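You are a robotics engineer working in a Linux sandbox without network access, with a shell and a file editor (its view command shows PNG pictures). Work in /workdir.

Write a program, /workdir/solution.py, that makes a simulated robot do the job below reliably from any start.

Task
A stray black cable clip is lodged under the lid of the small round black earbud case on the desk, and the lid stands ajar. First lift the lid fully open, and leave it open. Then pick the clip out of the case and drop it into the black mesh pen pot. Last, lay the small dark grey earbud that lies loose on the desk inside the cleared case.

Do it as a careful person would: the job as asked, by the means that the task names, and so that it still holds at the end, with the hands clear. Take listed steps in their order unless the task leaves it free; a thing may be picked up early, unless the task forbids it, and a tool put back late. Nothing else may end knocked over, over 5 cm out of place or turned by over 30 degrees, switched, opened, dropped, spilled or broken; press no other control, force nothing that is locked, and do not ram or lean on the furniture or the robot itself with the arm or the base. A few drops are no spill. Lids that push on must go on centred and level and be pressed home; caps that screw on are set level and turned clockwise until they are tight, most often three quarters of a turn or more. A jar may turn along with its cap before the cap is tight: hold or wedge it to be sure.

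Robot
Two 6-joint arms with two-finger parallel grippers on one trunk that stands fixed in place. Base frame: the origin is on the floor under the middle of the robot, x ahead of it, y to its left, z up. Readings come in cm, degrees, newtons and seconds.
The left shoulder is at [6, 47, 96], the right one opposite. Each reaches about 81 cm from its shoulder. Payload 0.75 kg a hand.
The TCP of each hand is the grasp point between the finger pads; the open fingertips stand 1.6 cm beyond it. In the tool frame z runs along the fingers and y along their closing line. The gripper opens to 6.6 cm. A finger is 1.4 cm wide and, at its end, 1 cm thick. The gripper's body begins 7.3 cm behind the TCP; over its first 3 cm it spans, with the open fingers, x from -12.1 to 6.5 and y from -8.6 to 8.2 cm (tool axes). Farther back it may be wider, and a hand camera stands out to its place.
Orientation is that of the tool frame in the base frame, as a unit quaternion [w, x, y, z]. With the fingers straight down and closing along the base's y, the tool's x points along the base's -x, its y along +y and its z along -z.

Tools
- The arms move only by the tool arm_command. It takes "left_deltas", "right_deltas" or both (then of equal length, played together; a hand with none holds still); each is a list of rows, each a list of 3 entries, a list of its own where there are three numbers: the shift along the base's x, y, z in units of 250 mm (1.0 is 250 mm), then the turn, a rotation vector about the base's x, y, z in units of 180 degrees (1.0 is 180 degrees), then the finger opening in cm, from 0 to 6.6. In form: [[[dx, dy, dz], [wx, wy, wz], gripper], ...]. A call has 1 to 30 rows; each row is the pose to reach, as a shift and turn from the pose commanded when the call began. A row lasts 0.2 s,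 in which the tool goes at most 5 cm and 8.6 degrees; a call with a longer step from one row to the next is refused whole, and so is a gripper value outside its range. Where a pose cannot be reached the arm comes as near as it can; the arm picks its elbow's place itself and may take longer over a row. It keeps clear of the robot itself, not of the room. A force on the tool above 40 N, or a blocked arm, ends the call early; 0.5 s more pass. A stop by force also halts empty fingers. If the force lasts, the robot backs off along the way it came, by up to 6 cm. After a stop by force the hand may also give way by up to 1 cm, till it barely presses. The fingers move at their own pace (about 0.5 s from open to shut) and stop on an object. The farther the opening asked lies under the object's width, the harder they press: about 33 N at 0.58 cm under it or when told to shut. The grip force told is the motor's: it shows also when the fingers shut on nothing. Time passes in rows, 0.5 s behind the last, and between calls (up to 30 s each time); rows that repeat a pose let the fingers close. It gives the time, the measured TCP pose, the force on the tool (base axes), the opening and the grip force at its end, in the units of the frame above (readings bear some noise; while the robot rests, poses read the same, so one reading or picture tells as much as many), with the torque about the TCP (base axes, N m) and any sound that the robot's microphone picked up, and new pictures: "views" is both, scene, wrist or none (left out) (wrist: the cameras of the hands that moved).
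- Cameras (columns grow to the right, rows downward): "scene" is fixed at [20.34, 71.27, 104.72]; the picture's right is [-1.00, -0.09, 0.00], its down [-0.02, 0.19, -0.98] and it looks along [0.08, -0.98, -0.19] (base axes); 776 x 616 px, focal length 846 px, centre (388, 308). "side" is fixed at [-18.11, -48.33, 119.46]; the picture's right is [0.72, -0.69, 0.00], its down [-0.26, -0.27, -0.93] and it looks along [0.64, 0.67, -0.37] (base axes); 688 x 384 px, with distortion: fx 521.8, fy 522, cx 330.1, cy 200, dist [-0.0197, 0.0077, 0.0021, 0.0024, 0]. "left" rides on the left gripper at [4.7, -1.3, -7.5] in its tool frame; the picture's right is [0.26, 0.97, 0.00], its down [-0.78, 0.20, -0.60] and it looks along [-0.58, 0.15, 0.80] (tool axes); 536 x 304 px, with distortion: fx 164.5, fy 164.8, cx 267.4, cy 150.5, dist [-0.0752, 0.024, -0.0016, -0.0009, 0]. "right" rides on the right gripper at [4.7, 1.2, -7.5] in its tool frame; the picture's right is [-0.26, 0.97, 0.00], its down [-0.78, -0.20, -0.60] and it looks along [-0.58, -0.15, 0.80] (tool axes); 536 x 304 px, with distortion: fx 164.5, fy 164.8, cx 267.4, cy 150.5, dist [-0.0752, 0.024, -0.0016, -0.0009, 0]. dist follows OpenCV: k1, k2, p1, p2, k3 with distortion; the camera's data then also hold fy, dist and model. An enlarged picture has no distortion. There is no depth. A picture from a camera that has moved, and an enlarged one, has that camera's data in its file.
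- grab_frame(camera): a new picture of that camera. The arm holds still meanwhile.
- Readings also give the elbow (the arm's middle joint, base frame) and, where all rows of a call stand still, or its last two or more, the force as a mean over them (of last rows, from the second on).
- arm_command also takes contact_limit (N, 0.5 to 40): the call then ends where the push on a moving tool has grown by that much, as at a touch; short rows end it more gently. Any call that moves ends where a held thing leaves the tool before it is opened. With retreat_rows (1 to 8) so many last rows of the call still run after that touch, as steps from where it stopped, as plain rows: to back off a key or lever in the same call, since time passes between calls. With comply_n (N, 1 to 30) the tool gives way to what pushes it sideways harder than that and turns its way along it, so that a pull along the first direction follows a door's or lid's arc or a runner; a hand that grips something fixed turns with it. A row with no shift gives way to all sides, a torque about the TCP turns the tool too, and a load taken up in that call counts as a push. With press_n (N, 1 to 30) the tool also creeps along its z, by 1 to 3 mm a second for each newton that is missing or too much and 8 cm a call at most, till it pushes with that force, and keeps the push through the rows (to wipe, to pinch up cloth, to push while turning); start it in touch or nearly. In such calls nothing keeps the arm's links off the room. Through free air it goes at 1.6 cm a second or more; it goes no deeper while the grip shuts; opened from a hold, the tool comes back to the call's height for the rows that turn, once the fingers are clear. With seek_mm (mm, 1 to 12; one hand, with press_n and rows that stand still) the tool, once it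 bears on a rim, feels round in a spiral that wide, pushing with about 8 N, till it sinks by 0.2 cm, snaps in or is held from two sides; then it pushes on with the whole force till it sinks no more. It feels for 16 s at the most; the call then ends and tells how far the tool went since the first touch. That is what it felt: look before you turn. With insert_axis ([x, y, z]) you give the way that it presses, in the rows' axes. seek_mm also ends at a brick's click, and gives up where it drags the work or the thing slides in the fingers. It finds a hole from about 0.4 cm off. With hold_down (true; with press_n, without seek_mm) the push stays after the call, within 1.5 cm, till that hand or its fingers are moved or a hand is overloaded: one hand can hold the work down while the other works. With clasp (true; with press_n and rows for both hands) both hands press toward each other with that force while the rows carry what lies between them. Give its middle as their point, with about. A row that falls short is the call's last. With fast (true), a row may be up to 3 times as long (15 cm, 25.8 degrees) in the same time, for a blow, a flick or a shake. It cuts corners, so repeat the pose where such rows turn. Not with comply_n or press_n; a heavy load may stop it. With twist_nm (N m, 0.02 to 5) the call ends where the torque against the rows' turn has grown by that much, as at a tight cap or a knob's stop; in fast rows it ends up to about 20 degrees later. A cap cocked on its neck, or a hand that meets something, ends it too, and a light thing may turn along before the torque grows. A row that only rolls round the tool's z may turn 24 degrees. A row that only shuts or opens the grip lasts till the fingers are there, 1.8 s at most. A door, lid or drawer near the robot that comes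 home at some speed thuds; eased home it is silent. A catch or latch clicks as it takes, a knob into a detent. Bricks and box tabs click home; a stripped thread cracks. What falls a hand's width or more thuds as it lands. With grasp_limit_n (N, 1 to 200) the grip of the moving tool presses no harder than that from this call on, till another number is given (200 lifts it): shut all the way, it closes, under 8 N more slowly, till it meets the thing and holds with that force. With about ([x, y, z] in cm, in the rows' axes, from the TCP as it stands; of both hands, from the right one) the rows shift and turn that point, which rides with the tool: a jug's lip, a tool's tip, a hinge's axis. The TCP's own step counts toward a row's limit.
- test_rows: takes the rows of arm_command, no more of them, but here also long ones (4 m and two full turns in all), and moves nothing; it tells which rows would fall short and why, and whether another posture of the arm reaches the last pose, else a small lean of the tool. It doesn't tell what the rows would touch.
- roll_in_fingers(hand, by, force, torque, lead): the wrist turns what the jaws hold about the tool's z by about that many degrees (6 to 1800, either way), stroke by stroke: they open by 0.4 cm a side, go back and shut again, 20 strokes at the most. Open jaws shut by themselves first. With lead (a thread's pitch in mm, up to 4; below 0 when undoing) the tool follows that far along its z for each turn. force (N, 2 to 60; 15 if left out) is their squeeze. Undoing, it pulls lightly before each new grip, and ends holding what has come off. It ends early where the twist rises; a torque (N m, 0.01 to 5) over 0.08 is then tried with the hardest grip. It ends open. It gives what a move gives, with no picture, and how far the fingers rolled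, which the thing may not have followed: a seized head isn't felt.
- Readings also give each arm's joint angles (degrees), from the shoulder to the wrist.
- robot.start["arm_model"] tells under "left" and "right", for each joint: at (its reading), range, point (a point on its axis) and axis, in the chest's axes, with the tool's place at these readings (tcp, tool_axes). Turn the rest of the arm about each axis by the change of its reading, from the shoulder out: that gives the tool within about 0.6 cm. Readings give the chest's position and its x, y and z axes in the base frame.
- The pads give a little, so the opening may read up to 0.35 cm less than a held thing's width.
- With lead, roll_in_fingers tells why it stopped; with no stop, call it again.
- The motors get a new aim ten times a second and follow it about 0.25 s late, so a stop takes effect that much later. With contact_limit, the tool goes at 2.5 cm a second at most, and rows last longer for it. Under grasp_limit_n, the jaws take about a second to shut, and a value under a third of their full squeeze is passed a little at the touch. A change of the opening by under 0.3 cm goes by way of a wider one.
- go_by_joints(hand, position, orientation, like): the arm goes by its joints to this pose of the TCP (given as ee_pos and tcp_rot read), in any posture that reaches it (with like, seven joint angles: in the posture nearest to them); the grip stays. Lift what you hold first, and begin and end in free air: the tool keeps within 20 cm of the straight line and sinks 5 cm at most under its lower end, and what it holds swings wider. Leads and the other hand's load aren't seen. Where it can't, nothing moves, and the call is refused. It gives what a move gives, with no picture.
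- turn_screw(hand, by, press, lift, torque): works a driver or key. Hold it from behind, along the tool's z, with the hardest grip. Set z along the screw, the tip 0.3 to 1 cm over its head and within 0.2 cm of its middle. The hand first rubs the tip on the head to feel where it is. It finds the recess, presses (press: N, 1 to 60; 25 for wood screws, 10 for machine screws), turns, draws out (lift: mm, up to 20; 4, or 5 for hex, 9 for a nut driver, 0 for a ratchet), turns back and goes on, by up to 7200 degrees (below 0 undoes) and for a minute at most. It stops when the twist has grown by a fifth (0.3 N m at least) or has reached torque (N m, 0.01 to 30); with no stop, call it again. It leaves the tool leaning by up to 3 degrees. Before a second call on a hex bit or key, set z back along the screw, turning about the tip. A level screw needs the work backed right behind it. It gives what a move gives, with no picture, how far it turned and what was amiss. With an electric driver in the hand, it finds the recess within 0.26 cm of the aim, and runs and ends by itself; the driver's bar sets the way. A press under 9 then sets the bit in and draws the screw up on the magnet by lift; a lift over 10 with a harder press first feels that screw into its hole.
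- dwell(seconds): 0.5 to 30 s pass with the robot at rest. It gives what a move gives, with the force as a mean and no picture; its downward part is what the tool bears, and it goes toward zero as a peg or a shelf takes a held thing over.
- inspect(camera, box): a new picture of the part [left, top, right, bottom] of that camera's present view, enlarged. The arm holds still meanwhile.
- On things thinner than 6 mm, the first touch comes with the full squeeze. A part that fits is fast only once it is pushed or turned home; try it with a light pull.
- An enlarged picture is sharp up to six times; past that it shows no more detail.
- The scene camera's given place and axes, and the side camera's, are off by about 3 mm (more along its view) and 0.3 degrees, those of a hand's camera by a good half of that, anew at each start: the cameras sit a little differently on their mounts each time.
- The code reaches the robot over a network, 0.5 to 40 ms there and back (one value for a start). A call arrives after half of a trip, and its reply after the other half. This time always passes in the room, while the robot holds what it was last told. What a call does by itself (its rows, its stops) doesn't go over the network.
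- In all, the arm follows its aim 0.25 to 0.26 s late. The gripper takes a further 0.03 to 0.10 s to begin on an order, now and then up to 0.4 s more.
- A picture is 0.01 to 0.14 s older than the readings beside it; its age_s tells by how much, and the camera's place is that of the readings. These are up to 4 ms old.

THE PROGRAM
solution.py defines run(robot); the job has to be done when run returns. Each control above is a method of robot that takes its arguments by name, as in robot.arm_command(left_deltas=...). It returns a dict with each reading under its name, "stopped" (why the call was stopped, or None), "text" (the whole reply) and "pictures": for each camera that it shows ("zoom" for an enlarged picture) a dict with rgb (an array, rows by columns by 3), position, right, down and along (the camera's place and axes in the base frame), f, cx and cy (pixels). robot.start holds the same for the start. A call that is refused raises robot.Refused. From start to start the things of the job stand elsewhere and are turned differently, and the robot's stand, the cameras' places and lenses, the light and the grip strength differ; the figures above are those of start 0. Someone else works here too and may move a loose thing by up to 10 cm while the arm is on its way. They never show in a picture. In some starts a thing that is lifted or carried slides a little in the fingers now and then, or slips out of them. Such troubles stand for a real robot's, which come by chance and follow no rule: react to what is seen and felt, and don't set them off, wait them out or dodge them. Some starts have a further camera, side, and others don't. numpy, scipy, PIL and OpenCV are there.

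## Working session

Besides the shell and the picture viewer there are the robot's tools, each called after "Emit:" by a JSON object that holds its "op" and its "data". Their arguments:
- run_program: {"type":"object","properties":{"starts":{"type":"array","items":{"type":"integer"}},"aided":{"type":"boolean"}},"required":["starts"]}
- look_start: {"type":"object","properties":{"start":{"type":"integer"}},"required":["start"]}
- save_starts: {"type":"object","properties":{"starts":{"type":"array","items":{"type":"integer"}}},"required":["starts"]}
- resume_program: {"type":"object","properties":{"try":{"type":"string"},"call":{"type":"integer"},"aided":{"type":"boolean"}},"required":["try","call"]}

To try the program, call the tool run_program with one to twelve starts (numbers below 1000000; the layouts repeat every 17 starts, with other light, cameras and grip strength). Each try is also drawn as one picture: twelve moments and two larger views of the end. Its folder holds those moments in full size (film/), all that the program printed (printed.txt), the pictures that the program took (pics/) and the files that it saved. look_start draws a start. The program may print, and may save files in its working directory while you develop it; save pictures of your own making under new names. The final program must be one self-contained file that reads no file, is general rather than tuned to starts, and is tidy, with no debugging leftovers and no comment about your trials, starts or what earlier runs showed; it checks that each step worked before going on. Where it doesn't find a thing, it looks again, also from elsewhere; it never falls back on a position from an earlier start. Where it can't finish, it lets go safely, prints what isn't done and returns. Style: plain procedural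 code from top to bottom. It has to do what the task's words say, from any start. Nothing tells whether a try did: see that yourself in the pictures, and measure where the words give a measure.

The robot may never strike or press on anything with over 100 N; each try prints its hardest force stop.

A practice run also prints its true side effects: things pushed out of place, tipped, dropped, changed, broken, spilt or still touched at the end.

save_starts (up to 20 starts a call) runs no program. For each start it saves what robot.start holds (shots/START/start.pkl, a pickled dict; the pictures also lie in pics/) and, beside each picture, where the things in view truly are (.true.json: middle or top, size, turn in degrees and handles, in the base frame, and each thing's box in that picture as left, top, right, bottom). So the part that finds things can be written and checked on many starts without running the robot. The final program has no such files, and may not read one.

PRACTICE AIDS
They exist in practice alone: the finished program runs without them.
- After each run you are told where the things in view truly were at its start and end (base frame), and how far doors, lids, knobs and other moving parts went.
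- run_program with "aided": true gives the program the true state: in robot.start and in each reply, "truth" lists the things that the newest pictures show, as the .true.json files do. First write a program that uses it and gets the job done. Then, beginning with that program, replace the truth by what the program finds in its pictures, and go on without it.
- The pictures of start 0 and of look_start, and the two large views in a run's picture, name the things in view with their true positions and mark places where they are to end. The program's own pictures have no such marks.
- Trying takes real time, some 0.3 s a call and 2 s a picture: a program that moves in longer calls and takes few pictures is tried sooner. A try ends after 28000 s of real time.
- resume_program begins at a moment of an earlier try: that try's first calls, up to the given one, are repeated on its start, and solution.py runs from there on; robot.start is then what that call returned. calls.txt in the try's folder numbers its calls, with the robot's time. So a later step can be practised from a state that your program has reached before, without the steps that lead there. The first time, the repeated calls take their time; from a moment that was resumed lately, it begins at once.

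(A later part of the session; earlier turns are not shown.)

Emit:
{"op": "run_program", "data": {"starts": [408,410,412,413,415,416,418,420,422,424]}}

```text
start 408: the program ran to its end; ended at 193 s after 149 calls; force stops 0; side effects: none; picture: runs/021_start408/film.png
truly, at the start (base frame, cm): earbud case lid middle [38.8, 10.0, 78.8], turned to 24.8 degrees (shut 0.0, open 100.0); cable clip middle [38.1, 10.0, 76.4], turned -90.0 degrees; pen pot middle [39.7, -10.9, 80.2], turned -82.0 degrees; left earbud middle [31.0, -9.4, 75.6], turned -5.0 degrees; earbud case well top [38.1, 10.0, 76.1], turned -100.0 degrees; earbud case middle [38.1, 10.0, 75.9], turned -90.0 degrees; bench side speaker power button middle [62.2, -27.1, 96.8], slid to -0.0 (shut 0.0, open 0.2); bench side speaker level knob middle [56.1, -41.2, 97.0], turned to 135.0 degrees (shut 0.0, open 270.0); grey laptop lid middle [45.8, -40.0, 77.0], turned to -0.0 degrees (shut 0.0, open 105.0); grey laptop middle [45.8, -40.1, 75.9], turned -147.0 degrees; tube cap middle [72.2, -22.9, 91.6], turned -76.0 degrees; mouse middle [67.8, -15.3, 77.4], turned -66.0 degrees; monitor dimmer button middle [75.7, -4.0, 94.7], slid to -0.0 (shut 0.0, open 0.2); mouse click button middle [69.8, -13.0, 78.0], slid to -0.0 (shut 0.0, open 0.1); line gain knob middle [69.4, -3.7, 78.0], turned to 0.0 degrees (shut 0.0, open 270.0); mouse wheel middle [70.2, -14.2, 77.9], turned to 0.0 degrees (shut 0.0, open 360.0)
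truly, at the end (base frame, cm): earbud case lid middle [43.3, 9.7, 79.8], turned to 100.0 degrees (shut 0.0, open 100.0); cable clip middle [41.5, -12.5, 76.0], turned 63.0 degrees; pen pot middle [39.7, -10.9, 80.2], turned -82.0 degrees; left earbud middle [38.7, 9.4, 76.4], turned 0.0 degrees; earbud case well top [38.5, 9.6, 76.1], turned -99.0 degrees; earbud case middle [38.5, 9.6, 75.9], turned -89.0 degrees; bench side speaker level knob middle [56.1, -41.2, 97.0], turned to 135.0 degrees (shut 0.0, open 270.0); sticky note pad middle [64.6, 21.8, 75.7], turned -87.0 degrees; volume knob middle [69.6, 7.8, 77.8], turned to 0.0 degrees (shut 0.0, open 270.0); usb adapter middle [73.7, 10.4, 91.8], turned -98.0 degrees; clear pen middle [62.7, 29.8, 76.3], turned -68.0 degrees; jack adapter middle [73.8, 17.7, 91.9], turned -40.0 degrees; mic gain knob middle [69.5, 0.8, 78.0], turned to 0.0 degrees (shut 0.0, open 270.0); phantom power button middle [70.0, 2.7, 77.6], slid to -0.0 (shut 0.0, open 0.2); grey laptop lid middle [45.8, -40.0, 77.0], turned to -0.0 degrees (shut 0.0, open 105.0); line gain knob middle [69.4, -3.7, 78.0], turned to 0.0 degrees (shut 0.0, open 270.0)
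truly, parts that move: earbud case lid turns from 0 (shut) to 100 (open) degrees: 24.8 at the start, 24.8 to 100 on the way, 100 at the end; bench side speaker power button slides from 0 (shut) to 2 (open) mm: -0 at the start, -0 to -0 on the way, -0 at the end; bench side speaker level knob turns from 0 (shut) to 270 (open) degrees: 135 at the start, 135 to 135 on the way, 135 at the end; grey laptop lid turns from 0 (shut) to 105 (open) degrees: -0 at the start, -0 to -0 on the way, -0 at the end; monitor dimmer button slides from 0 (shut) to 2 (open) mm: -0 at the start, -0 to -0 on the way, -0 at the end; mouse click button slides from 0 (shut) to 1 (open) mm: -0 at the start, -0 to -0 on the way, -0 at the end; line gain knob turns from 0 (shut) to 270 (open) degrees: 0 at the start, 0 to 0 on the way, 0 at the end; mouse wheel turns from 0 (shut) to 360 (open) degrees: 0 at the start, 0 to 0 on the way, 0 at the end

start 410: the program ran to its end; ended at 200 s after 155 calls; force stops 0; side effects: none; picture: runs/021_start410/film.png
truly, at the start (base frame, cm): earbud case lid middle [40.7, 4.5, 78.8], turned to 24.8 degrees (shut 0.0, open 100.0); cable clip middle [40.0, 4.5, 76.4], turned -90.0 degrees; pen pot middle [41.0, -12.1, 80.2], turned -163.0 degrees; left earbud middle [50.8, 5.4, 75.6], turned 160.0 degrees; earbud case well top [40.0, 4.5, 76.1], turned -100.0 degrees; earbud case middle [40.0, 4.5, 75.9], turned -90.0 degrees; bench side speaker power button middle [57.2, -27.1, 96.8], slid to -0.0 (shut 0.0, open 0.2); bench side speaker level knob middle [51.1, -41.2, 97.0], turned to 135.0 degrees (shut 0.0, open 270.0); usb adapter middle [68.7, 10.4, 91.8], turned -98.0 degrees
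truly, at the end (base frame, cm): earbud case lid middle [46.0, 4.1, 79.8], turned to 100.0 degrees (shut 0.0, open 100.0); cable clip middle [42.7, -12.9, 76.0], turned -31.0 degrees; pen pot middle [41.0, -12.1, 80.2], turned -163.0 degrees; left earbud middle [41.2, 4.3, 76.4], turned -166.0 degrees; earbud case well top [41.2, 4.2, 76.1], turned -102.0 degrees; earbud case middle [41.2, 4.2, 75.9], turned -92.0 degrees; usb adapter middle [68.7, 10.4, 91.8], turned -98.0 degrees; bench side speaker level knob middle [51.1, -41.2, 97.0], turned to 135.0 degrees (shut 0.0, open 270.0); volume knob middle [64.6, 7.7, 77.8], turned to 0.0 degrees (shut 0.0, open 270.0); mic gain knob middle [64.5, 0.7, 78.0], turned to 0.0 degrees (shut 0.0, open 270.0); line gain knob middle [64.4, -3.8, 78.0], turned to 0.0 degrees (shut 0.0, open 270.0); jack adapter middle [68.9, 17.7, 91.9], turned -40.0 degrees; sticky note pad middle [59.6, 21.8, 75.7], turned -87.0 degrees; monitor dimmer button middle [70.7, -4.1, 94.7], slid to -0.0 (shut 0.0, open 0.2); monitor brighter button middle [70.8, -6.3, 94.7], slid to -0.0 (shut 0.0, open 0.2); monitor power button middle [70.8, -8.7, 94.7], slid to -0.0 (shut 0.0, open 0.2)
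truly, parts that move: earbud case lid turns from 0 (shut) to 100 (open) degrees: 24.8 at the start, 24.8 to 100 on the way, 100 at the end; bench side speaker power button slides from 0 (shut) to 2 (open) mm: -0 at the start, -0 to -0 on the way, -0 at the end; bench side speaker level knob turns from 0 (shut) to 270 (open) degrees: 135 at the start, 135 to 135 on the way, 135 at the end; grey laptop lid turns from 0 (shut) to 105 (open) degrees: -0 at the start, -0 to -0 on the way, -0 at the end; line gain knob turns from 0 (shut) to 270 (open) degrees: 0 at the start, 0 to 0 on the way, 0 at the end; mic gain knob turns from 0 (shut) to 270 (open) degrees: 0 at the start, 0 to 0 on the way, 0 at the end; mouse click button slides from 0 (shut) to 1 (open) mm: -0 at the start, -0 to -0 on the way, -0 at the end; monitor brighter button slides from 0 (shut) to 2 (open) mm: -0 at the start, -0 to -0 on the way, -0 at the end

start 412: the program ran to its end; ended at 284 s after 209 calls; force stops 0; side effects: none; picture: runs/021_start412/film.png
truly, at the start (base frame, cm): earbud case lid middle [45.6, 15.0, 78.8], turned to 24.8 degrees (shut 0.0, open 100.0); cable clip middle [44.9, 15.0, 76.4], turned -90.0 degrees; pen pot middle [40.1, 3.7, 80.2], turned -179.0 degrees; left earbud middle [52.5, 14.0, 75.6], turned -103.0 degrees; earbud case well top [44.9, 15.0, 76.1], turned -100.0 degrees; earbud case middle [44.9, 15.0, 75.9], turned -90.0 degrees; jack adapter middle [68.9, 22.7, 91.9], turned -40.0 degrees; monitor screen middle [72.8, 18.6, 108.2], turned to -0.0 degrees (shut 0.0, open 16.0); usb adapter middle [68.7, 15.4, 91.8], turned -98.0 degrees; clear pen middle [57.7, 34.8, 76.3], turned -68.0 degrees; sticky note pad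 middle [59.6, 26.8, 75.7], turned -87.0 degrees; laptop second ctrl key middle [47.8, 51.9, 76.6], slid to -0.0 (shut 0.0, open 0.1); bench side speaker level knob middle [51.1, -36.2, 97.0], turned to 135.0 degrees (shut 0.0, open 270.0); laptop fn key middle [45.6, 54.4, 76.6], slid to -0.0 (shut 0.0, open 0.1); red video plug middle [54.6, 47.2, 76.0], turned 42.0 degrees; line gain knob middle [64.4, 1.2, 78.0], turned to 0.0 degrees (shut 0.0, open 270.0)
truly, at the end (base frame, cm): earbud case lid middle [50.5, 15.0, 79.8], turned to 100.0 degrees (shut 0.0, open 100.0); cable clip middle [39.5, 3.9, 76.0], turned 140.0 degrees; pen pot middle [40.1, 3.7, 80.2], turned -179.0 degrees; left earbud middle [45.3, 15.2, 76.4], turned -62.0 degrees; earbud case well top [45.7, 15.2, 76.1], turned -101.0 degrees; earbud case middle [45.7, 15.2, 75.9], turned -91.0 degrees; usb adapter middle [68.7, 15.4, 91.8], turned -98.0 degrees; jack adapter middle [68.9, 22.7, 91.9], turned -40.0 degrees; sticky note pad middle [59.6, 26.8, 75.7], turned -87.0 degrees; volume knob middle [64.6, 12.7, 77.8], turned to 0.0 degrees (shut 0.0, open 270.0); mic gain knob middle [64.5, 5.7, 78.0], turned to 0.0 degrees (shut 0.0, open 270.0); bench side speaker level knob middle [51.1, -36.2, 97.0], turned to 135.0 degrees (shut 0.0, open 270.0); clear pen middle [57.7, 34.8, 76.3], turned -68.0 degrees; line gain knob middle [64.4, 1.2, 78.0], turned to 0.0 degrees (shut 0.0, open 270.0); monitor dimmer button middle [70.7, 0.9, 94.7], slid to -0.0 (shut 0.0, open 0.2); monitor brighter button middle [70.8, -1.3, 94.7], slid to -0.0 (shut 0.0, open 0.2)
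truly, parts that move: earbud case lid turns from 0 (shut) to 100 (open) degrees: 24.8 at the start, 24.8 to 100 on the way, 100 at the end; monitor screen turns from 0 (shut) to 16 (open) degrees: -0 at the start, -0 to -0 on the way, -0 at the end; laptop second ctrl key slides from 0 (shut) to 1 (open) mm: -0 at the start, -0 to -0 on the way, -0 at the end; bench side speaker level knob turns from 0 (shut) to 270 (open) degrees: 135 at the start, 135 to 135 on the way, 135 at the end; laptop fn key slides from 0 (shut) to 1 (open) mm: -0 at the start, -0 to -0 on the way, -0 at the end; line gain knob turns from 0 (shut) to 270 (open) degrees: 0 at the start, 0 to 0 on the way, 0 at the end; grey laptop lid turns from 0 (shut) to 105 (open) degrees: -0 at the start, -0 to -0 on the way, -0 at the end; clear pen button slides from 0 (shut) to 4 (open) mm: -0 at the start, -0 to -0 on the way, -0 at the end

start 413: the program ran to its end; ended at 206 s after 159 calls; force stops 0; side effects: none; picture: runs/021_start413/film.png
truly, at the start (base frame, cm): earbud case lid middle [45.7, 20.3, 78.8], turned to 24.8 degrees (shut 0.0, open 100.0); cable clip middle [45.0, 20.3, 76.4], turned -90.0 degrees; pen pot middle [41.7, -11.3, 80.2], turned 36.0 degrees; left earbud middle [42.1, 5.1, 75.6], turned -49.0 degrees; earbud case well top [45.0, 20.3, 76.1], turned -100.0 degrees; earbud case middle [45.0, 20.3, 75.9], turned -90.0 degrees; laptop second ctrl key middle [52.8, 46.9, 76.6], slid to -0.0 (shut 0.0, open 0.1); laptop fn key middle [50.6, 49.4, 76.6], slid to -0.0 (shut 0.0, open 0.1); clear pen middle [62.7, 29.8, 76.3], turned -68.0 degrees; laptop second alt key middle [48.7, 51.5, 76.6], slid to -0.0 (shut 0.0, open 0.1);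 laptop second shift key middle [53.7, 48.7, 76.6], slid to -0.0 (shut 0.0, open 0.1); red video plug middle [59.6, 42.2, 76.0], turned 42.0 degrees; laptop slash key middle [51.4, 51.3, 76.6], slid to -0.0 (shut 0.0, open 0.1); laptop full stop key middle [50.1, 52.7, 76.6], slid to -0.0 (shut 0.0, open 0.1); laptop enter key middle [55.4, 49.6, 76.6], slid to -0.0 (shut 0.0, open 0.1); laptop quote key middle [53.4, 51.9, 76.6], slid to -0.0 (shut 0.0, open 0.1)
truly, at the end (base frame, cm): earbud case lid middle [50.0, 20.1, 79.8], turned to 100.0 degrees (shut 0.0, open 100.0); cable clip middle [41.8, -12.7, 76.0], turned -176.0 degrees; pen pot middle [41.7, -11.3, 80.2], turned 36.0 degrees; left earbud middle [45.1, 20.0, 76.4], turned -90.0 degrees; earbud case well top [45.2, 20.1, 76.1], turned -100.0 degrees; earbud case middle [45.2, 20.1, 75.9], turned -90.0 degrees; clear pen middle [62.7, 29.8, 76.3], turned -68.0 degrees; sticky note pad middle [64.6, 21.8, 75.7], turned -87.0 degrees; jack adapter middle [73.9, 17.7, 91.9], turned -40.0 degrees; usb adapter middle [73.7, 10.4, 91.8], turned -98.0 degrees; red video plug middle [59.6, 42.2, 76.0], turned 42.0 degrees; laptop second ctrl key middle [52.8, 46.9, 76.6], slid to -0.0 (shut 0.0, open 0.1); volume knob middle [69.6, 7.7, 77.8], turned to 0.0 degrees (shut 0.0, open 270.0); bench side speaker level knob middle [56.1, -41.2, 97.0], turned to 135.0 degrees (shut 0.0, open 270.0); laptop fn key middle [50.6, 49.4, 76.6], slid to -0.0 (shut 0.0, open 0.1); laptop second shift key middle [53.7, 48.7, 76.6], slid to -0.0 (shut 0.0, open 0.1)
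truly, parts that move: earbud case lid turns from 0 (shut) to 100 (open) degrees: 24.8 at the start, 24.8 to 100 on the way, 100 at the end; laptop second ctrl key slides from 0 (shut) to 1 (open) mm: -0 at the start, -0 to -0 on the way, -0 at the end; laptop fn key slides from 0 (shut) to 1 (open) mm: -0 at the start, -0 to -0 on the way, -0 at the end; laptop second alt key slides from 0 (shut) to 1 (open) mm: -0 at the start, -0 to -0 on the way, -0 at the end; laptop second shift key slides from 0 (shut) to 1 (open) mm: -0 at the start, -0 to -0 on the way, -0 at the end; laptop slash key slides from 0 (shut) to 1 (open) mm: -0 at the start, -0 to -0 on the way, -0 at the end; laptop full stop key slides from 0 (shut) to 1 (open) mm: -0 at the start, -0 to -0 on the way, -0 at the end; laptop enter key slides from 0 (shut) to 1 (open) mm: -0 at the start, -0 to -0 on the way, -0 at the end

start 415: the program ran to its end; ended at 257 s after 224 calls; force stops 0; side effects: none; picture: runs/021_start415/film.png
truly, at the start (base frame, cm): earbud case lid middle [45.7, 17.2, 78.8], turned to 24.8 degrees (shut 0.0, open 100.0); cable clip middle [45.0, 17.2, 76.4], turned -90.0 degrees; pen pot middle [45.9, 7.6, 80.2], turned 3.0 degrees; left earbud middle [55.2, 9.9, 75.6], turned 133.0 degrees; earbud case well top [45.0, 17.2, 76.1], turned -100.0 degrees; earbud case middle [45.0, 17.2, 75.9], turned -90.0 degrees; laptop second ctrl key middle [52.8, 41.9, 76.6], slid to -0.0 (shut 0.0, open 0.1); laptop fn key middle [50.6, 44.4, 76.6], slid to -0.0 (shut 0.0, open 0.1); monitor brighter button middle [75.8, -11.3, 94.7], slid to -0.0 (shut 0.0, open 0.2); usb adapter middle [73.7, 5.4, 91.8], turned -98.0 degrees; laptop second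 alt key middle [48.7, 46.5, 76.6], slid to -0.0 (shut 0.0, open 0.1); monitor power button middle [75.8, -13.7, 94.7], slid to -0.0 (shut 0.0, open 0.2); laptop second shift key middle [53.7, 43.7, 76.6], slid to -0.0 (shut 0.0, open 0.1); line gain knob middle [69.4, -8.8, 78.0], turned to 0.0 degrees (shut 0.0, open 270.0); mic gain knob middle [69.5, -4.3, 78.0], turned to 0.0 degrees (shut 0.0, open 270.0); laptop slash key middle [51.4, 46.3, 76.6], slid to -0.0 (shut 0.0, open 0.1)
truly, at the end (base frame, cm): earbud case lid middle [50.6, 16.9, 79.8], turned to 100.0 degrees (shut 0.0, open 100.0); cable clip middle [38.0, 4.0, 76.0], turned -73.0 degrees; pen pot middle [36.8, 4.5, 80.2], turned 4.0 degrees; left earbud middle [45.7, 17.5, 76.4], turned 167.0 degrees; earbud case well top [45.8, 17.5, 76.1], turned -106.0 degrees; earbud case middle [45.8, 17.5, 75.9], turned -96.0 degrees; clear pen middle [62.7, 24.8, 76.3], turned -68.0 degrees; sticky note pad middle [64.6, 16.8, 75.7], turned -87.0 degrees; jack adapter middle [73.8, 12.7, 91.9], turned -40.0 degrees; red video plug middle [59.6, 37.2, 76.0], turned 42.0 degrees; laptop second ctrl key middle [52.8, 41.9, 76.6], slid to -0.0 (shut 0.0, open 0.1); usb adapter middle [73.7, 5.4, 91.8], turned -98.0 degrees; laptop fn key middle [50.6, 44.4, 76.6], slid to -0.0 (shut 0.0, open 0.1); laptop second shift key middle [53.7, 43.7, 76.6], slid to -0.0 (shut 0.0, open 0.1); laptop second alt key middle [48.7, 46.5, 76.6], slid to -0.0 (shut 0.0, open 0.1); laptop enter key middle [55.4, 44.6, 76.6], slid to -0.0 (shut 0.0, open 0.1)
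truly, parts that move: earbud case lid turns from 0 (shut) to 100 (open) degrees: 24.8 at the start, 24.8 to 100 on the way, 100 at the end; laptop second ctrl key slides from 0 (shut) to 1 (open) mm: -0 at the start, -0 to -0 on the way, -0 at the end; laptop fn key slides from 0 (shut) to 1 (open) mm: -0 at the start, -0 to -0 on the way, -0 at the end; monitor brighter button slides from 0 (shut) to 2 (open) mm: -0 at the start, -0 to -0 on the way, -0 at the end; laptop second alt key slides from 0 (shut) to 1 (open) mm: -0 at the start, -0 to -0 on the way, -0 at the end; monitor power button slides from 0 (shut) to 2 (open) mm: -0 at the start, -0 to -0 on the way, -0 at the end; laptop second shift key slides from 0 (shut) to 1 (open) mm: -0 at the start, -0 to -0 on the way, -0 at the end; line gain knob turns from 0 (shut) to 270 (open) degrees: 0 at the start, 0 to 0 on the way, 0 at the end

start 416: the program ran to its end; ended at 209 s after 156 calls; force stops 0; side effects: none; picture: runs/021_start416/film.png
truly, at the start (base frame, cm): earbud case lid middle [45.7, 22.1, 78.8], turned to 24.8 degrees (shut 0.0, open 100.0); cable clip middle [45.0, 22.1, 76.4], turned -90.0 degrees; pen pot middle [38.8, -0.4, 80.2], turned 37.0 degrees; left earbud middle [50.4, 2.9, 75.6], turned -64.0 degrees; earbud case well top [45.0, 22.1, 76.1], turned -100.0 degrees; earbud case middle [45.0, 22.1, 75.9], turned -90.0 degrees; laptop fn key middle [50.6, 49.4, 76.6], slid to -0.0 (shut 0.0, open 0.1); laptop second alt key middle [48.7, 51.5, 76.6], slid to -0.0 (shut 0.0, open 0.1); laptop second ctrl key middle [52.8, 46.9, 76.6], slid to -0.0 (shut 0.0, open 0.1); laptop slash key middle [51.4, 51.3, 76.6], slid to -0.0 (shut 0.0,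 open 0.1); laptop second shift key middle [53.7, 48.7, 76.6], slid to -0.0 (shut 0.0, open 0.1); laptop full stop key middle [50.1, 52.7, 76.6], slid to -0.0 (shut 0.0, open 0.1); laptop comma key middle [48.9, 54.1, 76.6], slid to -0.0 (shut 0.0, open 0.1); laptop space key middle [44.0, 56.8, 76.6], slid to -0.0 (shut 0.0, open 0.1); laptop letter m key middle [47.6, 55.5, 76.6], slid to -0.0 (shut 0.0, open 0.1); laptop letter n key middle [46.4, 57.0, 76.6], slid to -0.0 (shut 0.0, open 0.1)
truly, at the end (base frame, cm): earbud case lid middle [50.5, 21.8, 79.8], turned to 100.0 degrees (shut 0.0, open 100.0); cable clip middle [38.5, -0.1, 76.0], turned -31.0 degrees; pen pot middle [38.8, -0.4, 80.2], turned 37.0 degrees; left earbud middle [45.1, 22.0, 76.4], turned -6.0 degrees; earbud case well top [45.7, 22.0, 76.1], turned -101.0 degrees; earbud case middle [45.7, 22.0, 75.9], turned -91.0 degrees; clear pen middle [62.7, 29.8, 76.3], turned -68.0 degrees; sticky note pad middle [64.6, 21.8, 75.7], turned -87.0 degrees; jack adapter middle [73.8, 17.7, 91.9], turned -40.0 degrees; red video plug middle [59.6, 42.2, 76.0], turned 42.0 degrees; laptop second ctrl key middle [52.8, 46.9, 76.6], slid to -0.0 (shut 0.0, open 0.1); usb adapter middle [73.7, 10.4, 91.8], turned -98.0 degrees; laptop fn key middle [50.6, 49.4, 76.6], slid to -0.0 (shut 0.0, open 0.1); laptop second shift key middle [53.7, 48.7, 76.6], slid to -0.0 (shut 0.0, open 0.1); bench side speaker level knob middle [56.1, -41.2, 97.0], turned to 135.0 degrees (shut 0.0, open 270.0); laptop second alt key middle [48.7, 51.5, 76.6], slid to -0.0 (shut 0.0, open 0.1)
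truly, parts that move: earbud case lid turns from 0 (shut) to 100 (open) degrees: 24.8 at the start, 24.8 to 100 on the way, 100 at the end; laptop fn key slides from 0 (shut) to 1 (open) mm: -0 at the start, -0 to -0 on the way, -0 at the end; laptop second alt key slides from 0 (shut) to 1 (open) mm: -0 at the start, -0 to -0 on the way, -0 at the end; laptop second ctrl key slides from 0 (shut) to 1 (open) mm: -0 at the start, -0 to -0 on the way, -0 at the end; laptop slash key slides from 0 (shut) to 1 (open) mm: -0 at the start, -0 to -0 on the way, -0 at the end; laptop second shift key slides from 0 (shut) to 1 (open) mm: -0 at the start, -0 to -0 on the way, -0 at the end; laptop full stop key slides from 0 (shut) to 1 (open) mm: -0 at the start, -0 to -0 on the way, -0 at the end; laptop comma key slides from 0 (shut) to 1 (open) mm: -0 at the start, -0 to -0 on the way, -0 at the end

start 418: the program ran to its end; ended at 212 s after 173 calls; force stops 0; side effects: none; picture: runs/021_start418/film.png
truly, at the start (base frame, cm): earbud case lid middle [40.7, 28.0, 78.8], turned to 24.8 degrees (shut 0.0, open 100.0); cable clip middle [40.0, 28.0, 76.4], turned -90.0 degrees; pen pot middle [36.1, 17.9, 80.2], turned 104.0 degrees; left earbud middle [28.4, 17.0, 75.6], turned -73.0 degrees; earbud case well top [40.0, 28.0, 76.1], turned -100.0 degrees; bench side speaker level knob middle [51.1, -41.2, 97.0], turned to 135.0 degrees (shut 0.0, open 270.0); bench side speaker power button middle [57.2, -27.1, 96.8], slid to -0.0 (shut 0.0, open 0.2); grey laptop lid middle [40.8, -40.0, 77.0], turned to -0.0 degrees (shut 0.0, open 105.0); grey laptop middle [40.8, -40.1, 75.9], turned -147.0 degrees; isolation pad middle [66.6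, -39.3, 92.5], turned -112.0 degrees; bench side speaker middle [67.4, -39.6, 111.2], turned -112.0 degrees; black laptop lid middle [50.5, 65.7, 88.8], turned to 97.0 degrees (shut 0.0, open 105.0); receipt middle [60.4, -45.7, 75.4]; laptop second alt key middle [43.7, 51.5, 76.6], slid to -0.0 (shut 0.0, open 0.1); laptop space key middle [39.0, 56.8, 76.6], slid to -0.0 (shut 0.0, open 0.1); laptop fn key middle [45.6, 49.4, 76.6], slid to -0.0 (shut 0.0, open 0.1)
truly, at the end (base frame, cm): earbud case lid middle [45.1, 28.0, 79.8], turned to 100.0 degrees (shut 0.0, open 100.0); cable clip middle [36.0, 18.0, 76.0], turned 150.0 degrees; pen pot middle [36.1, 17.9, 80.2], turned 105.0 degrees; left earbud middle [40.5, 28.3, 76.4], turned -148.0 degrees; earbud case well top [40.3, 28.5, 76.1], turned -105.0 degrees; earbud case middle [40.3, 28.5, 75.9], turned -95.0 degrees; clear pen middle [57.7, 29.8, 76.3], turned -68.0 degrees; laptop second ctrl key middle [47.8, 46.9, 76.6], slid to -0.0 (shut 0.0, open 0.1); red video plug middle [54.6, 42.2, 76.0], turned 42.0 degrees; laptop fn key middle [45.6, 49.4, 76.6], slid to -0.0 (shut 0.0, open 0.1); laptop second shift key middle [48.7, 48.7, 76.6], slid to -0.0 (shut 0.0, open 0.1); laptop second alt key middle [43.7, 51.5, 76.6], slid to -0.0 (shut 0.0, open 0.1); sticky note pad middle [59.6, 21.8, 75.7], turned -87.0 degrees; bench side speaker level knob middle [51.1, -41.2, 97.0], turned to 135.0 degrees (shut 0.0, open 270.0); laptop slash key middle [46.4, 51.3, 76.6], slid to -0.0 (shut 0.0, open 0.1); laptop enter key middle [50.4, 49.6, 76.6], slid to -0.0 (shut 0.0, open 0.1)
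truly, parts that move: earbud case lid turns from 0 (shut) to 100 (open) degrees: 24.8 at the start, 24.8 to 100 on the way, 100 at the end; bench side speaker level knob turns from 0 (shut) to 270 (open) degrees: 135 at the start, 135 to 135 on the way, 135 at the end; bench side speaker power button slides from 0 (shut) to 2 (open) mm: -0 at the start, -0 to -0 on the way, -0 at the end; grey laptop lid turns from 0 (shut) to 105 (open) degrees: -0 at the start, -0 to -0 on the way, -0 at the end; black laptop lid turns from 0 (shut) to 105 (open) degrees: 97 at the start, 97 to 97 on the way, 97 at the end; laptop second alt key slides from 0 (shut) to 1 (open) mm: -0 at the start, -0 to -0 on the way, -0 at the end; laptop space key slides from 0 (shut) to 1 (open) mm: -0 at the start, -0 to -0 on the way, -0 at the end; laptop fn key slides from 0 (shut) to 1 (open) mm: -0 at the start, -0 to -0 on the way, -0 at the end

start 420: the program ran to its end; ended at 222 s after 163 calls; force stops 0; side effects: none; picture: runs/021_start420/film.png
truly, at the start (base frame, cm): earbud case lid middle [45.7, 18.0, 78.8], turned to 24.8 degrees (shut 0.0, open 100.0); cable clip middle [45.0, 18.0, 76.4], turned -90.0 degrees; pen pot middle [39.6, -0.2, 80.2], turned -37.0 degrees; left earbud middle [47.2, 9.9, 75.6], turned 128.0 degrees; earbud case well top [45.0, 18.0, 76.1], turned -100.0 degrees; earbud case middle [45.0, 18.0, 75.9], turned -90.0 degrees; monitor dimmer button middle [75.7, -4.1, 94.7], slid to -0.0 (shut 0.0, open 0.2); monitor brighter button middle [75.8, -6.3, 94.7], slid to -0.0 (shut 0.0, open 0.2); monitor power button middle [75.8, -8.7, 94.7], slid to -0.0 (shut 0.0, open 0.2); line gain knob middle [69.4, -3.8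, 78.0], turned to 0.0 degrees (shut 0.0, open 270.0); bench side speaker level knob middle [56.1, -41.2, 97.0], turned to 135.0 degrees (shut 0.0, open 270.0); usb adapter middle [73.7, 10.4, 91.8], turned -98.0 degrees; tube cap middle [72.2, -22.9, 91.6], turned -76.0 degrees; mic gain knob middle [69.5, 0.7, 78.0], turned to 0.0 degrees (shut 0.0, open 270.0); mouse middle [67.8, -15.3, 77.4], turned -66.0 degrees; mouse click button middle [69.8, -13.0, 78.0], slid to -0.0 (shut 0.0, open 0.1)
truly, at the end (base frame, cm): earbud case lid middle [50.9, 18.0, 79.8], turned to 100.0 degrees (shut 0.0, open 100.0); cable clip middle [39.5, -0.1, 76.0], turned 168.0 degrees; pen pot middle [39.6, -0.2, 80.2], turned -37.0 degrees; left earbud middle [46.1, 18.0, 76.4], turned -90.0 degrees; earbud case well top [46.1, 18.1, 76.1], turned -101.0 degrees; earbud case middle [46.1, 18.1, 75.9], turned -91.0 degrees; sticky note pad middle [64.6, 21.8, 75.7], turned -87.0 degrees; clear pen button middle [65.6, 22.6, 76.8], slid to -0.0 (shut 0.0, open 0.4); clear pen middle [62.7, 29.8, 76.3], turned -68.0 degrees; jack adapter middle [73.9, 17.7, 91.9], turned -40.0 degrees; usb adapter middle [73.7, 10.4, 91.8], turned -98.0 degrees; volume knob middle [69.6, 7.7, 77.8], turned to 0.0 degrees (shut 0.0, open 270.0); red video plug middle [59.6, 42.2, 76.0], turned 42.0 degrees; bench side speaker level knob middle [56.1, -41.2, 97.0], turned to 135.0 degrees (shut 0.0, open 270.0); laptop second ctrl key middle [52.8, 46.9, 76.6], slid to -0.0 (shut 0.0, open 0.1); mic gain knob middle [69.5, 0.7, 78.0], turned to 0.0 degrees (shut 0.0, open 270.0)
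truly, parts that move: earbud case lid turns from 0 (shut) to 100 (open) degrees: 24.8 at the start, 24.8 to 100 on the way, 100 at the end; monitor dimmer button slides from 0 (shut) to 2 (open) mm: -0 at the start, -0 to -0 on the way, -0 at the end; monitor brighter button slides from 0 (shut) to 2 (open) mm: -0 at the start, -0 to -0 on the way, -0 at the end; monitor power button slides from 0 (shut) to 2 (open) mm: -0 at the start, -0 to -0 on the way, -0 at the end; line gain knob turns from 0 (shut) to 270 (open) degrees: 0 at the start, 0 to 0 on the way, 0 at the end; bench side speaker level knob turns from 0 (shut) to 270 (open) degrees: 135 at the start, 135 to 135 on the way, 135 at the end; mic gain knob turns from 0 (shut) to 270 (open) degrees: 0 at the start, 0 to 0 on the way, 0 at the end; mouse click button slides from 0 (shut) to 1 (open) mm: -0 at the start, -0 to -0 on the way, -0 at the end

start 422: the program ran to its end; ended at 238 s after 196 calls; force stops 0; side effects: none; picture: runs/021_start422/film.png
truly, at the start (base frame, cm): earbud case lid middle [40.7, 26.0, 78.8], turned to 24.8 degrees (shut 0.0, open 100.0); cable clip middle [40.0, 26.0, 76.4], turned -90.0 degrees; pen pot middle [35.0, 8.0, 80.2], turned 101.0 degrees; left earbud middle [46.9, 25.9, 75.6], turned -1.0 degrees; earbud case well top [40.0, 26.0, 76.1], turned -100.0 degrees; bench side speaker level knob middle [51.1, -41.2, 97.0], turned to 135.0 degrees (shut 0.0, open 270.0); bench side speaker power button middle [57.2, -27.1, 96.8], slid to -0.0 (shut 0.0, open 0.2); grey laptop lid middle [40.8, -40.0, 77.0], turned to -0.0 degrees (shut 0.0, open 105.0); grey laptop middle [40.8, -40.1, 75.9], turned -147.0 degrees; isolation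 pad middle [66.6, -39.3, 92.5], turned -112.0 degrees; bench side speaker middle [67.4, -39.6, 111.2], turned -112.0 degrees; receipt middle [60.4, -45.7, 75.4]; grey laptop charging plug middle [59.3, -36.5, 76.0], turned 123.0 degrees; tube cap middle [67.2, -22.9, 91.6], turned -76.0 degrees; lighter middle [66.4, -43.4, 75.9], turned -78.0 degrees; silver pen middle [63.4, -29.4, 75.8], turned 170.0 degrees
truly, at the end (base frame, cm): earbud case lid middle [46.1, 26.3, 79.8], turned to 100.0 degrees (shut 0.0, open 100.0); cable clip middle [35.1, 8.0, 76.0], turned 150.0 degrees; pen pot middle [35.0, 8.0, 80.2], turned 101.0 degrees; left earbud middle [41.3, 26.3, 76.4], turned 87.0 degrees; earbud case well top [41.3, 26.4, 76.1], turned -102.0 degrees; earbud case middle [41.3, 26.4, 75.9], turned -92.0 degrees; clear pen middle [57.7, 29.8, 76.3], turned -68.0 degrees; sticky note pad middle [59.6, 21.8, 75.7], turned -87.0 degrees; laptop second ctrl key middle [47.8, 46.9, 76.6], slid to -0.0 (shut 0.0, open 0.1); red video plug middle [54.6, 42.2, 76.0], turned 42.0 degrees; bench side speaker level knob middle [51.1, -41.2, 97.0], turned to 135.0 degrees (shut 0.0, open 270.0); laptop fn key middle [45.6, 49.4, 76.6], slid to -0.0 (shut 0.0, open 0.1); laptop second shift key middle [48.7, 48.7, 76.6], slid to -0.0 (shut 0.0, open 0.1); laptop second alt key middle [43.7, 51.5, 76.6], slid to -0.0 (shut 0.0, open 0.1); jack adapter middle [68.8, 17.7, 91.9], turned -40.0 degrees; laptop enter key middle [50.4, 49.6, 76.6], slid to -0.0 (shut 0.0, open 0.1)
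truly, parts that move: earbud case lid turns from 0 (shut) to 100 (open) degrees: 24.8 at the start, 24.8 to 100 on the way, 100 at the end; bench side speaker level knob turns from 0 (shut) to 270 (open) degrees: 135 at the start, 135 to 135 on the way, 135 at the end; bench side speaker power button slides from 0 (shut) to 2 (open) mm: -0 at the start, -0 to -0 on the way, -0 at the end; grey laptop lid turns from 0 (shut) to 105 (open) degrees: -0 at the start, -0 to -0 on the way, -0 at the end; volume knob turns from 0 (shut) to 270 (open) degrees: 0 at the start, 0 to 0 on the way, 0 at the end; mic gain knob turns from 0 (shut) to 270 (open) degrees: 0 at the start, 0 to 0 on the way, 0 at the end; monitor screen turns from 0 (shut) to 16 (open) degrees: -0 at the start, -0 to -0 on the way, -0 at the end; clear pen button slides from 0 (shut) to 4 (open) mm: -0 at the start, -0 to -0 on the way, -0 at the end

start 424: the program ran to its end; ended at 191 s after 157 calls; force stops 0; side effects: none; picture: runs/021_start424/film.png
truly, at the start (base frame, cm): earbud case lid middle [40.7, 33.0, 78.8], turned to 24.8 degrees (shut 0.0, open 100.0); cable clip middle [40.0, 33.0, 76.4], turned -90.0 degrees; pen pot middle [32.2, 1.8, 80.2], turned -119.0 degrees; left earbud middle [40.6, 18.5, 75.6], turned 77.0 degrees; earbud case well top [40.0, 33.0, 76.1], turned -100.0 degrees; bench side speaker level knob middle [51.1, -36.2, 97.0], turned to 135.0 degrees (shut 0.0, open 270.0); grey laptop lid middle [40.8, -35.0, 77.0], turned to -0.0 degrees (shut 0.0, open 105.0); grey laptop middle [40.8, -35.1, 75.9], turned -147.0 degrees; bench side speaker power button middle [57.2, -22.1, 96.8], slid to -0.0 (shut 0.0, open 0.2); isolation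 pad middle [66.6, -34.3, 92.5], turned -112.0 degrees; bench side speaker middle [67.4, -34.6, 111.2], turned -112.0 degrees; earbud case middle [40.0, 33.0, 75.9], turned -90.0 degrees; receipt middle [60.4, -40.7, 75.4]; grey laptop charging plug middle [59.3, -31.5, 76.0], turned 123.0 degrees; laptop second ctrl key middle [47.8, 51.9, 76.6], slid to -0.0 (shut 0.0, open 0.1); lighter middle [66.4, -38.4, 75.9], turned -78.0 degrees
truly, at the end (base frame, cm): earbud case lid middle [46.2, 32.6, 79.8], turned to 100.0 degrees (shut 0.0, open 100.0); cable clip middle [31.8, 2.0, 76.0], turned -29.0 degrees; pen pot middle [32.2, 1.8, 80.2], turned -119.0 degrees; left earbud middle [41.7, 32.4, 76.4], turned 91.0 degrees; earbud case well top [41.4, 32.5, 76.1], turned -99.0 degrees; earbud case middle [41.4, 32.5, 75.9], turned -89.0 degrees; clear pen middle [57.7, 34.8, 76.3], turned -68.0 degrees; laptop second ctrl key middle [47.8, 51.9, 76.6], slid to -0.0 (shut 0.0, open 0.1); red video plug middle [54.6, 47.2, 76.0], turned 42.0 degrees; sticky note pad middle [59.6, 26.8, 75.7], turned -87.0 degrees; laptop fn key middle [45.6, 54.4, 76.6], slid to -0.0 (shut 0.0, open 0.1); laptop second shift key middle [48.7, 53.7, 76.6], slid to -0.0 (shut 0.0, open 0.1); bench side speaker level knob middle [51.1, -36.2, 97.0], turned to 135.0 degrees (shut 0.0, open 270.0); laptop second alt key middle [43.7, 56.5, 76.6], slid to -0.0 (shut 0.0, open 0.1); laptop enter key middle [50.4, 54.6, 76.6], slid to -0.0 (shut 0.0, open 0.1); laptop slash key middle [46.4, 56.3, 76.6], slid to -0.0 (shut 0.0, open 0.1)
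truly, parts that move: earbud case lid turns from 0 (shut) to 100 (open) degrees: 24.8 at the start, 24.8 to 100 on the way, 100 at the end; bench side speaker level knob turns from 0 (shut) to 270 (open) degrees: 135 at the start, 135 to 135 on the way, 135 at the end; grey laptop lid turns from 0 (shut) to 105 (open) degrees: -0 at the start, -0 to -0 on the way, -0 at the end; bench side speaker power button slides from 0 (shut) to 2 (open) mm: -0 at the start, -0 to -0 on the way, -0 at the end; laptop second ctrl key slides from 0 (shut) to 1 (open) mm: -0 at the start, -0 to -0 on the way, -0 at the end; laptop fn key slides from 0 (shut) to 1 (open) mm: -0 at the start, -0 to -0 on the way, -0 at the end; laptop second alt key slides from 0 (shut) to 1 (open) mm: -0 at the start, -0 to -0 on the way, -0 at the end; laptop second shift key slides from 0 (shut) to 1 (open) mm: -0 at the start, -0 to -0 on the way, -0 at the end
```

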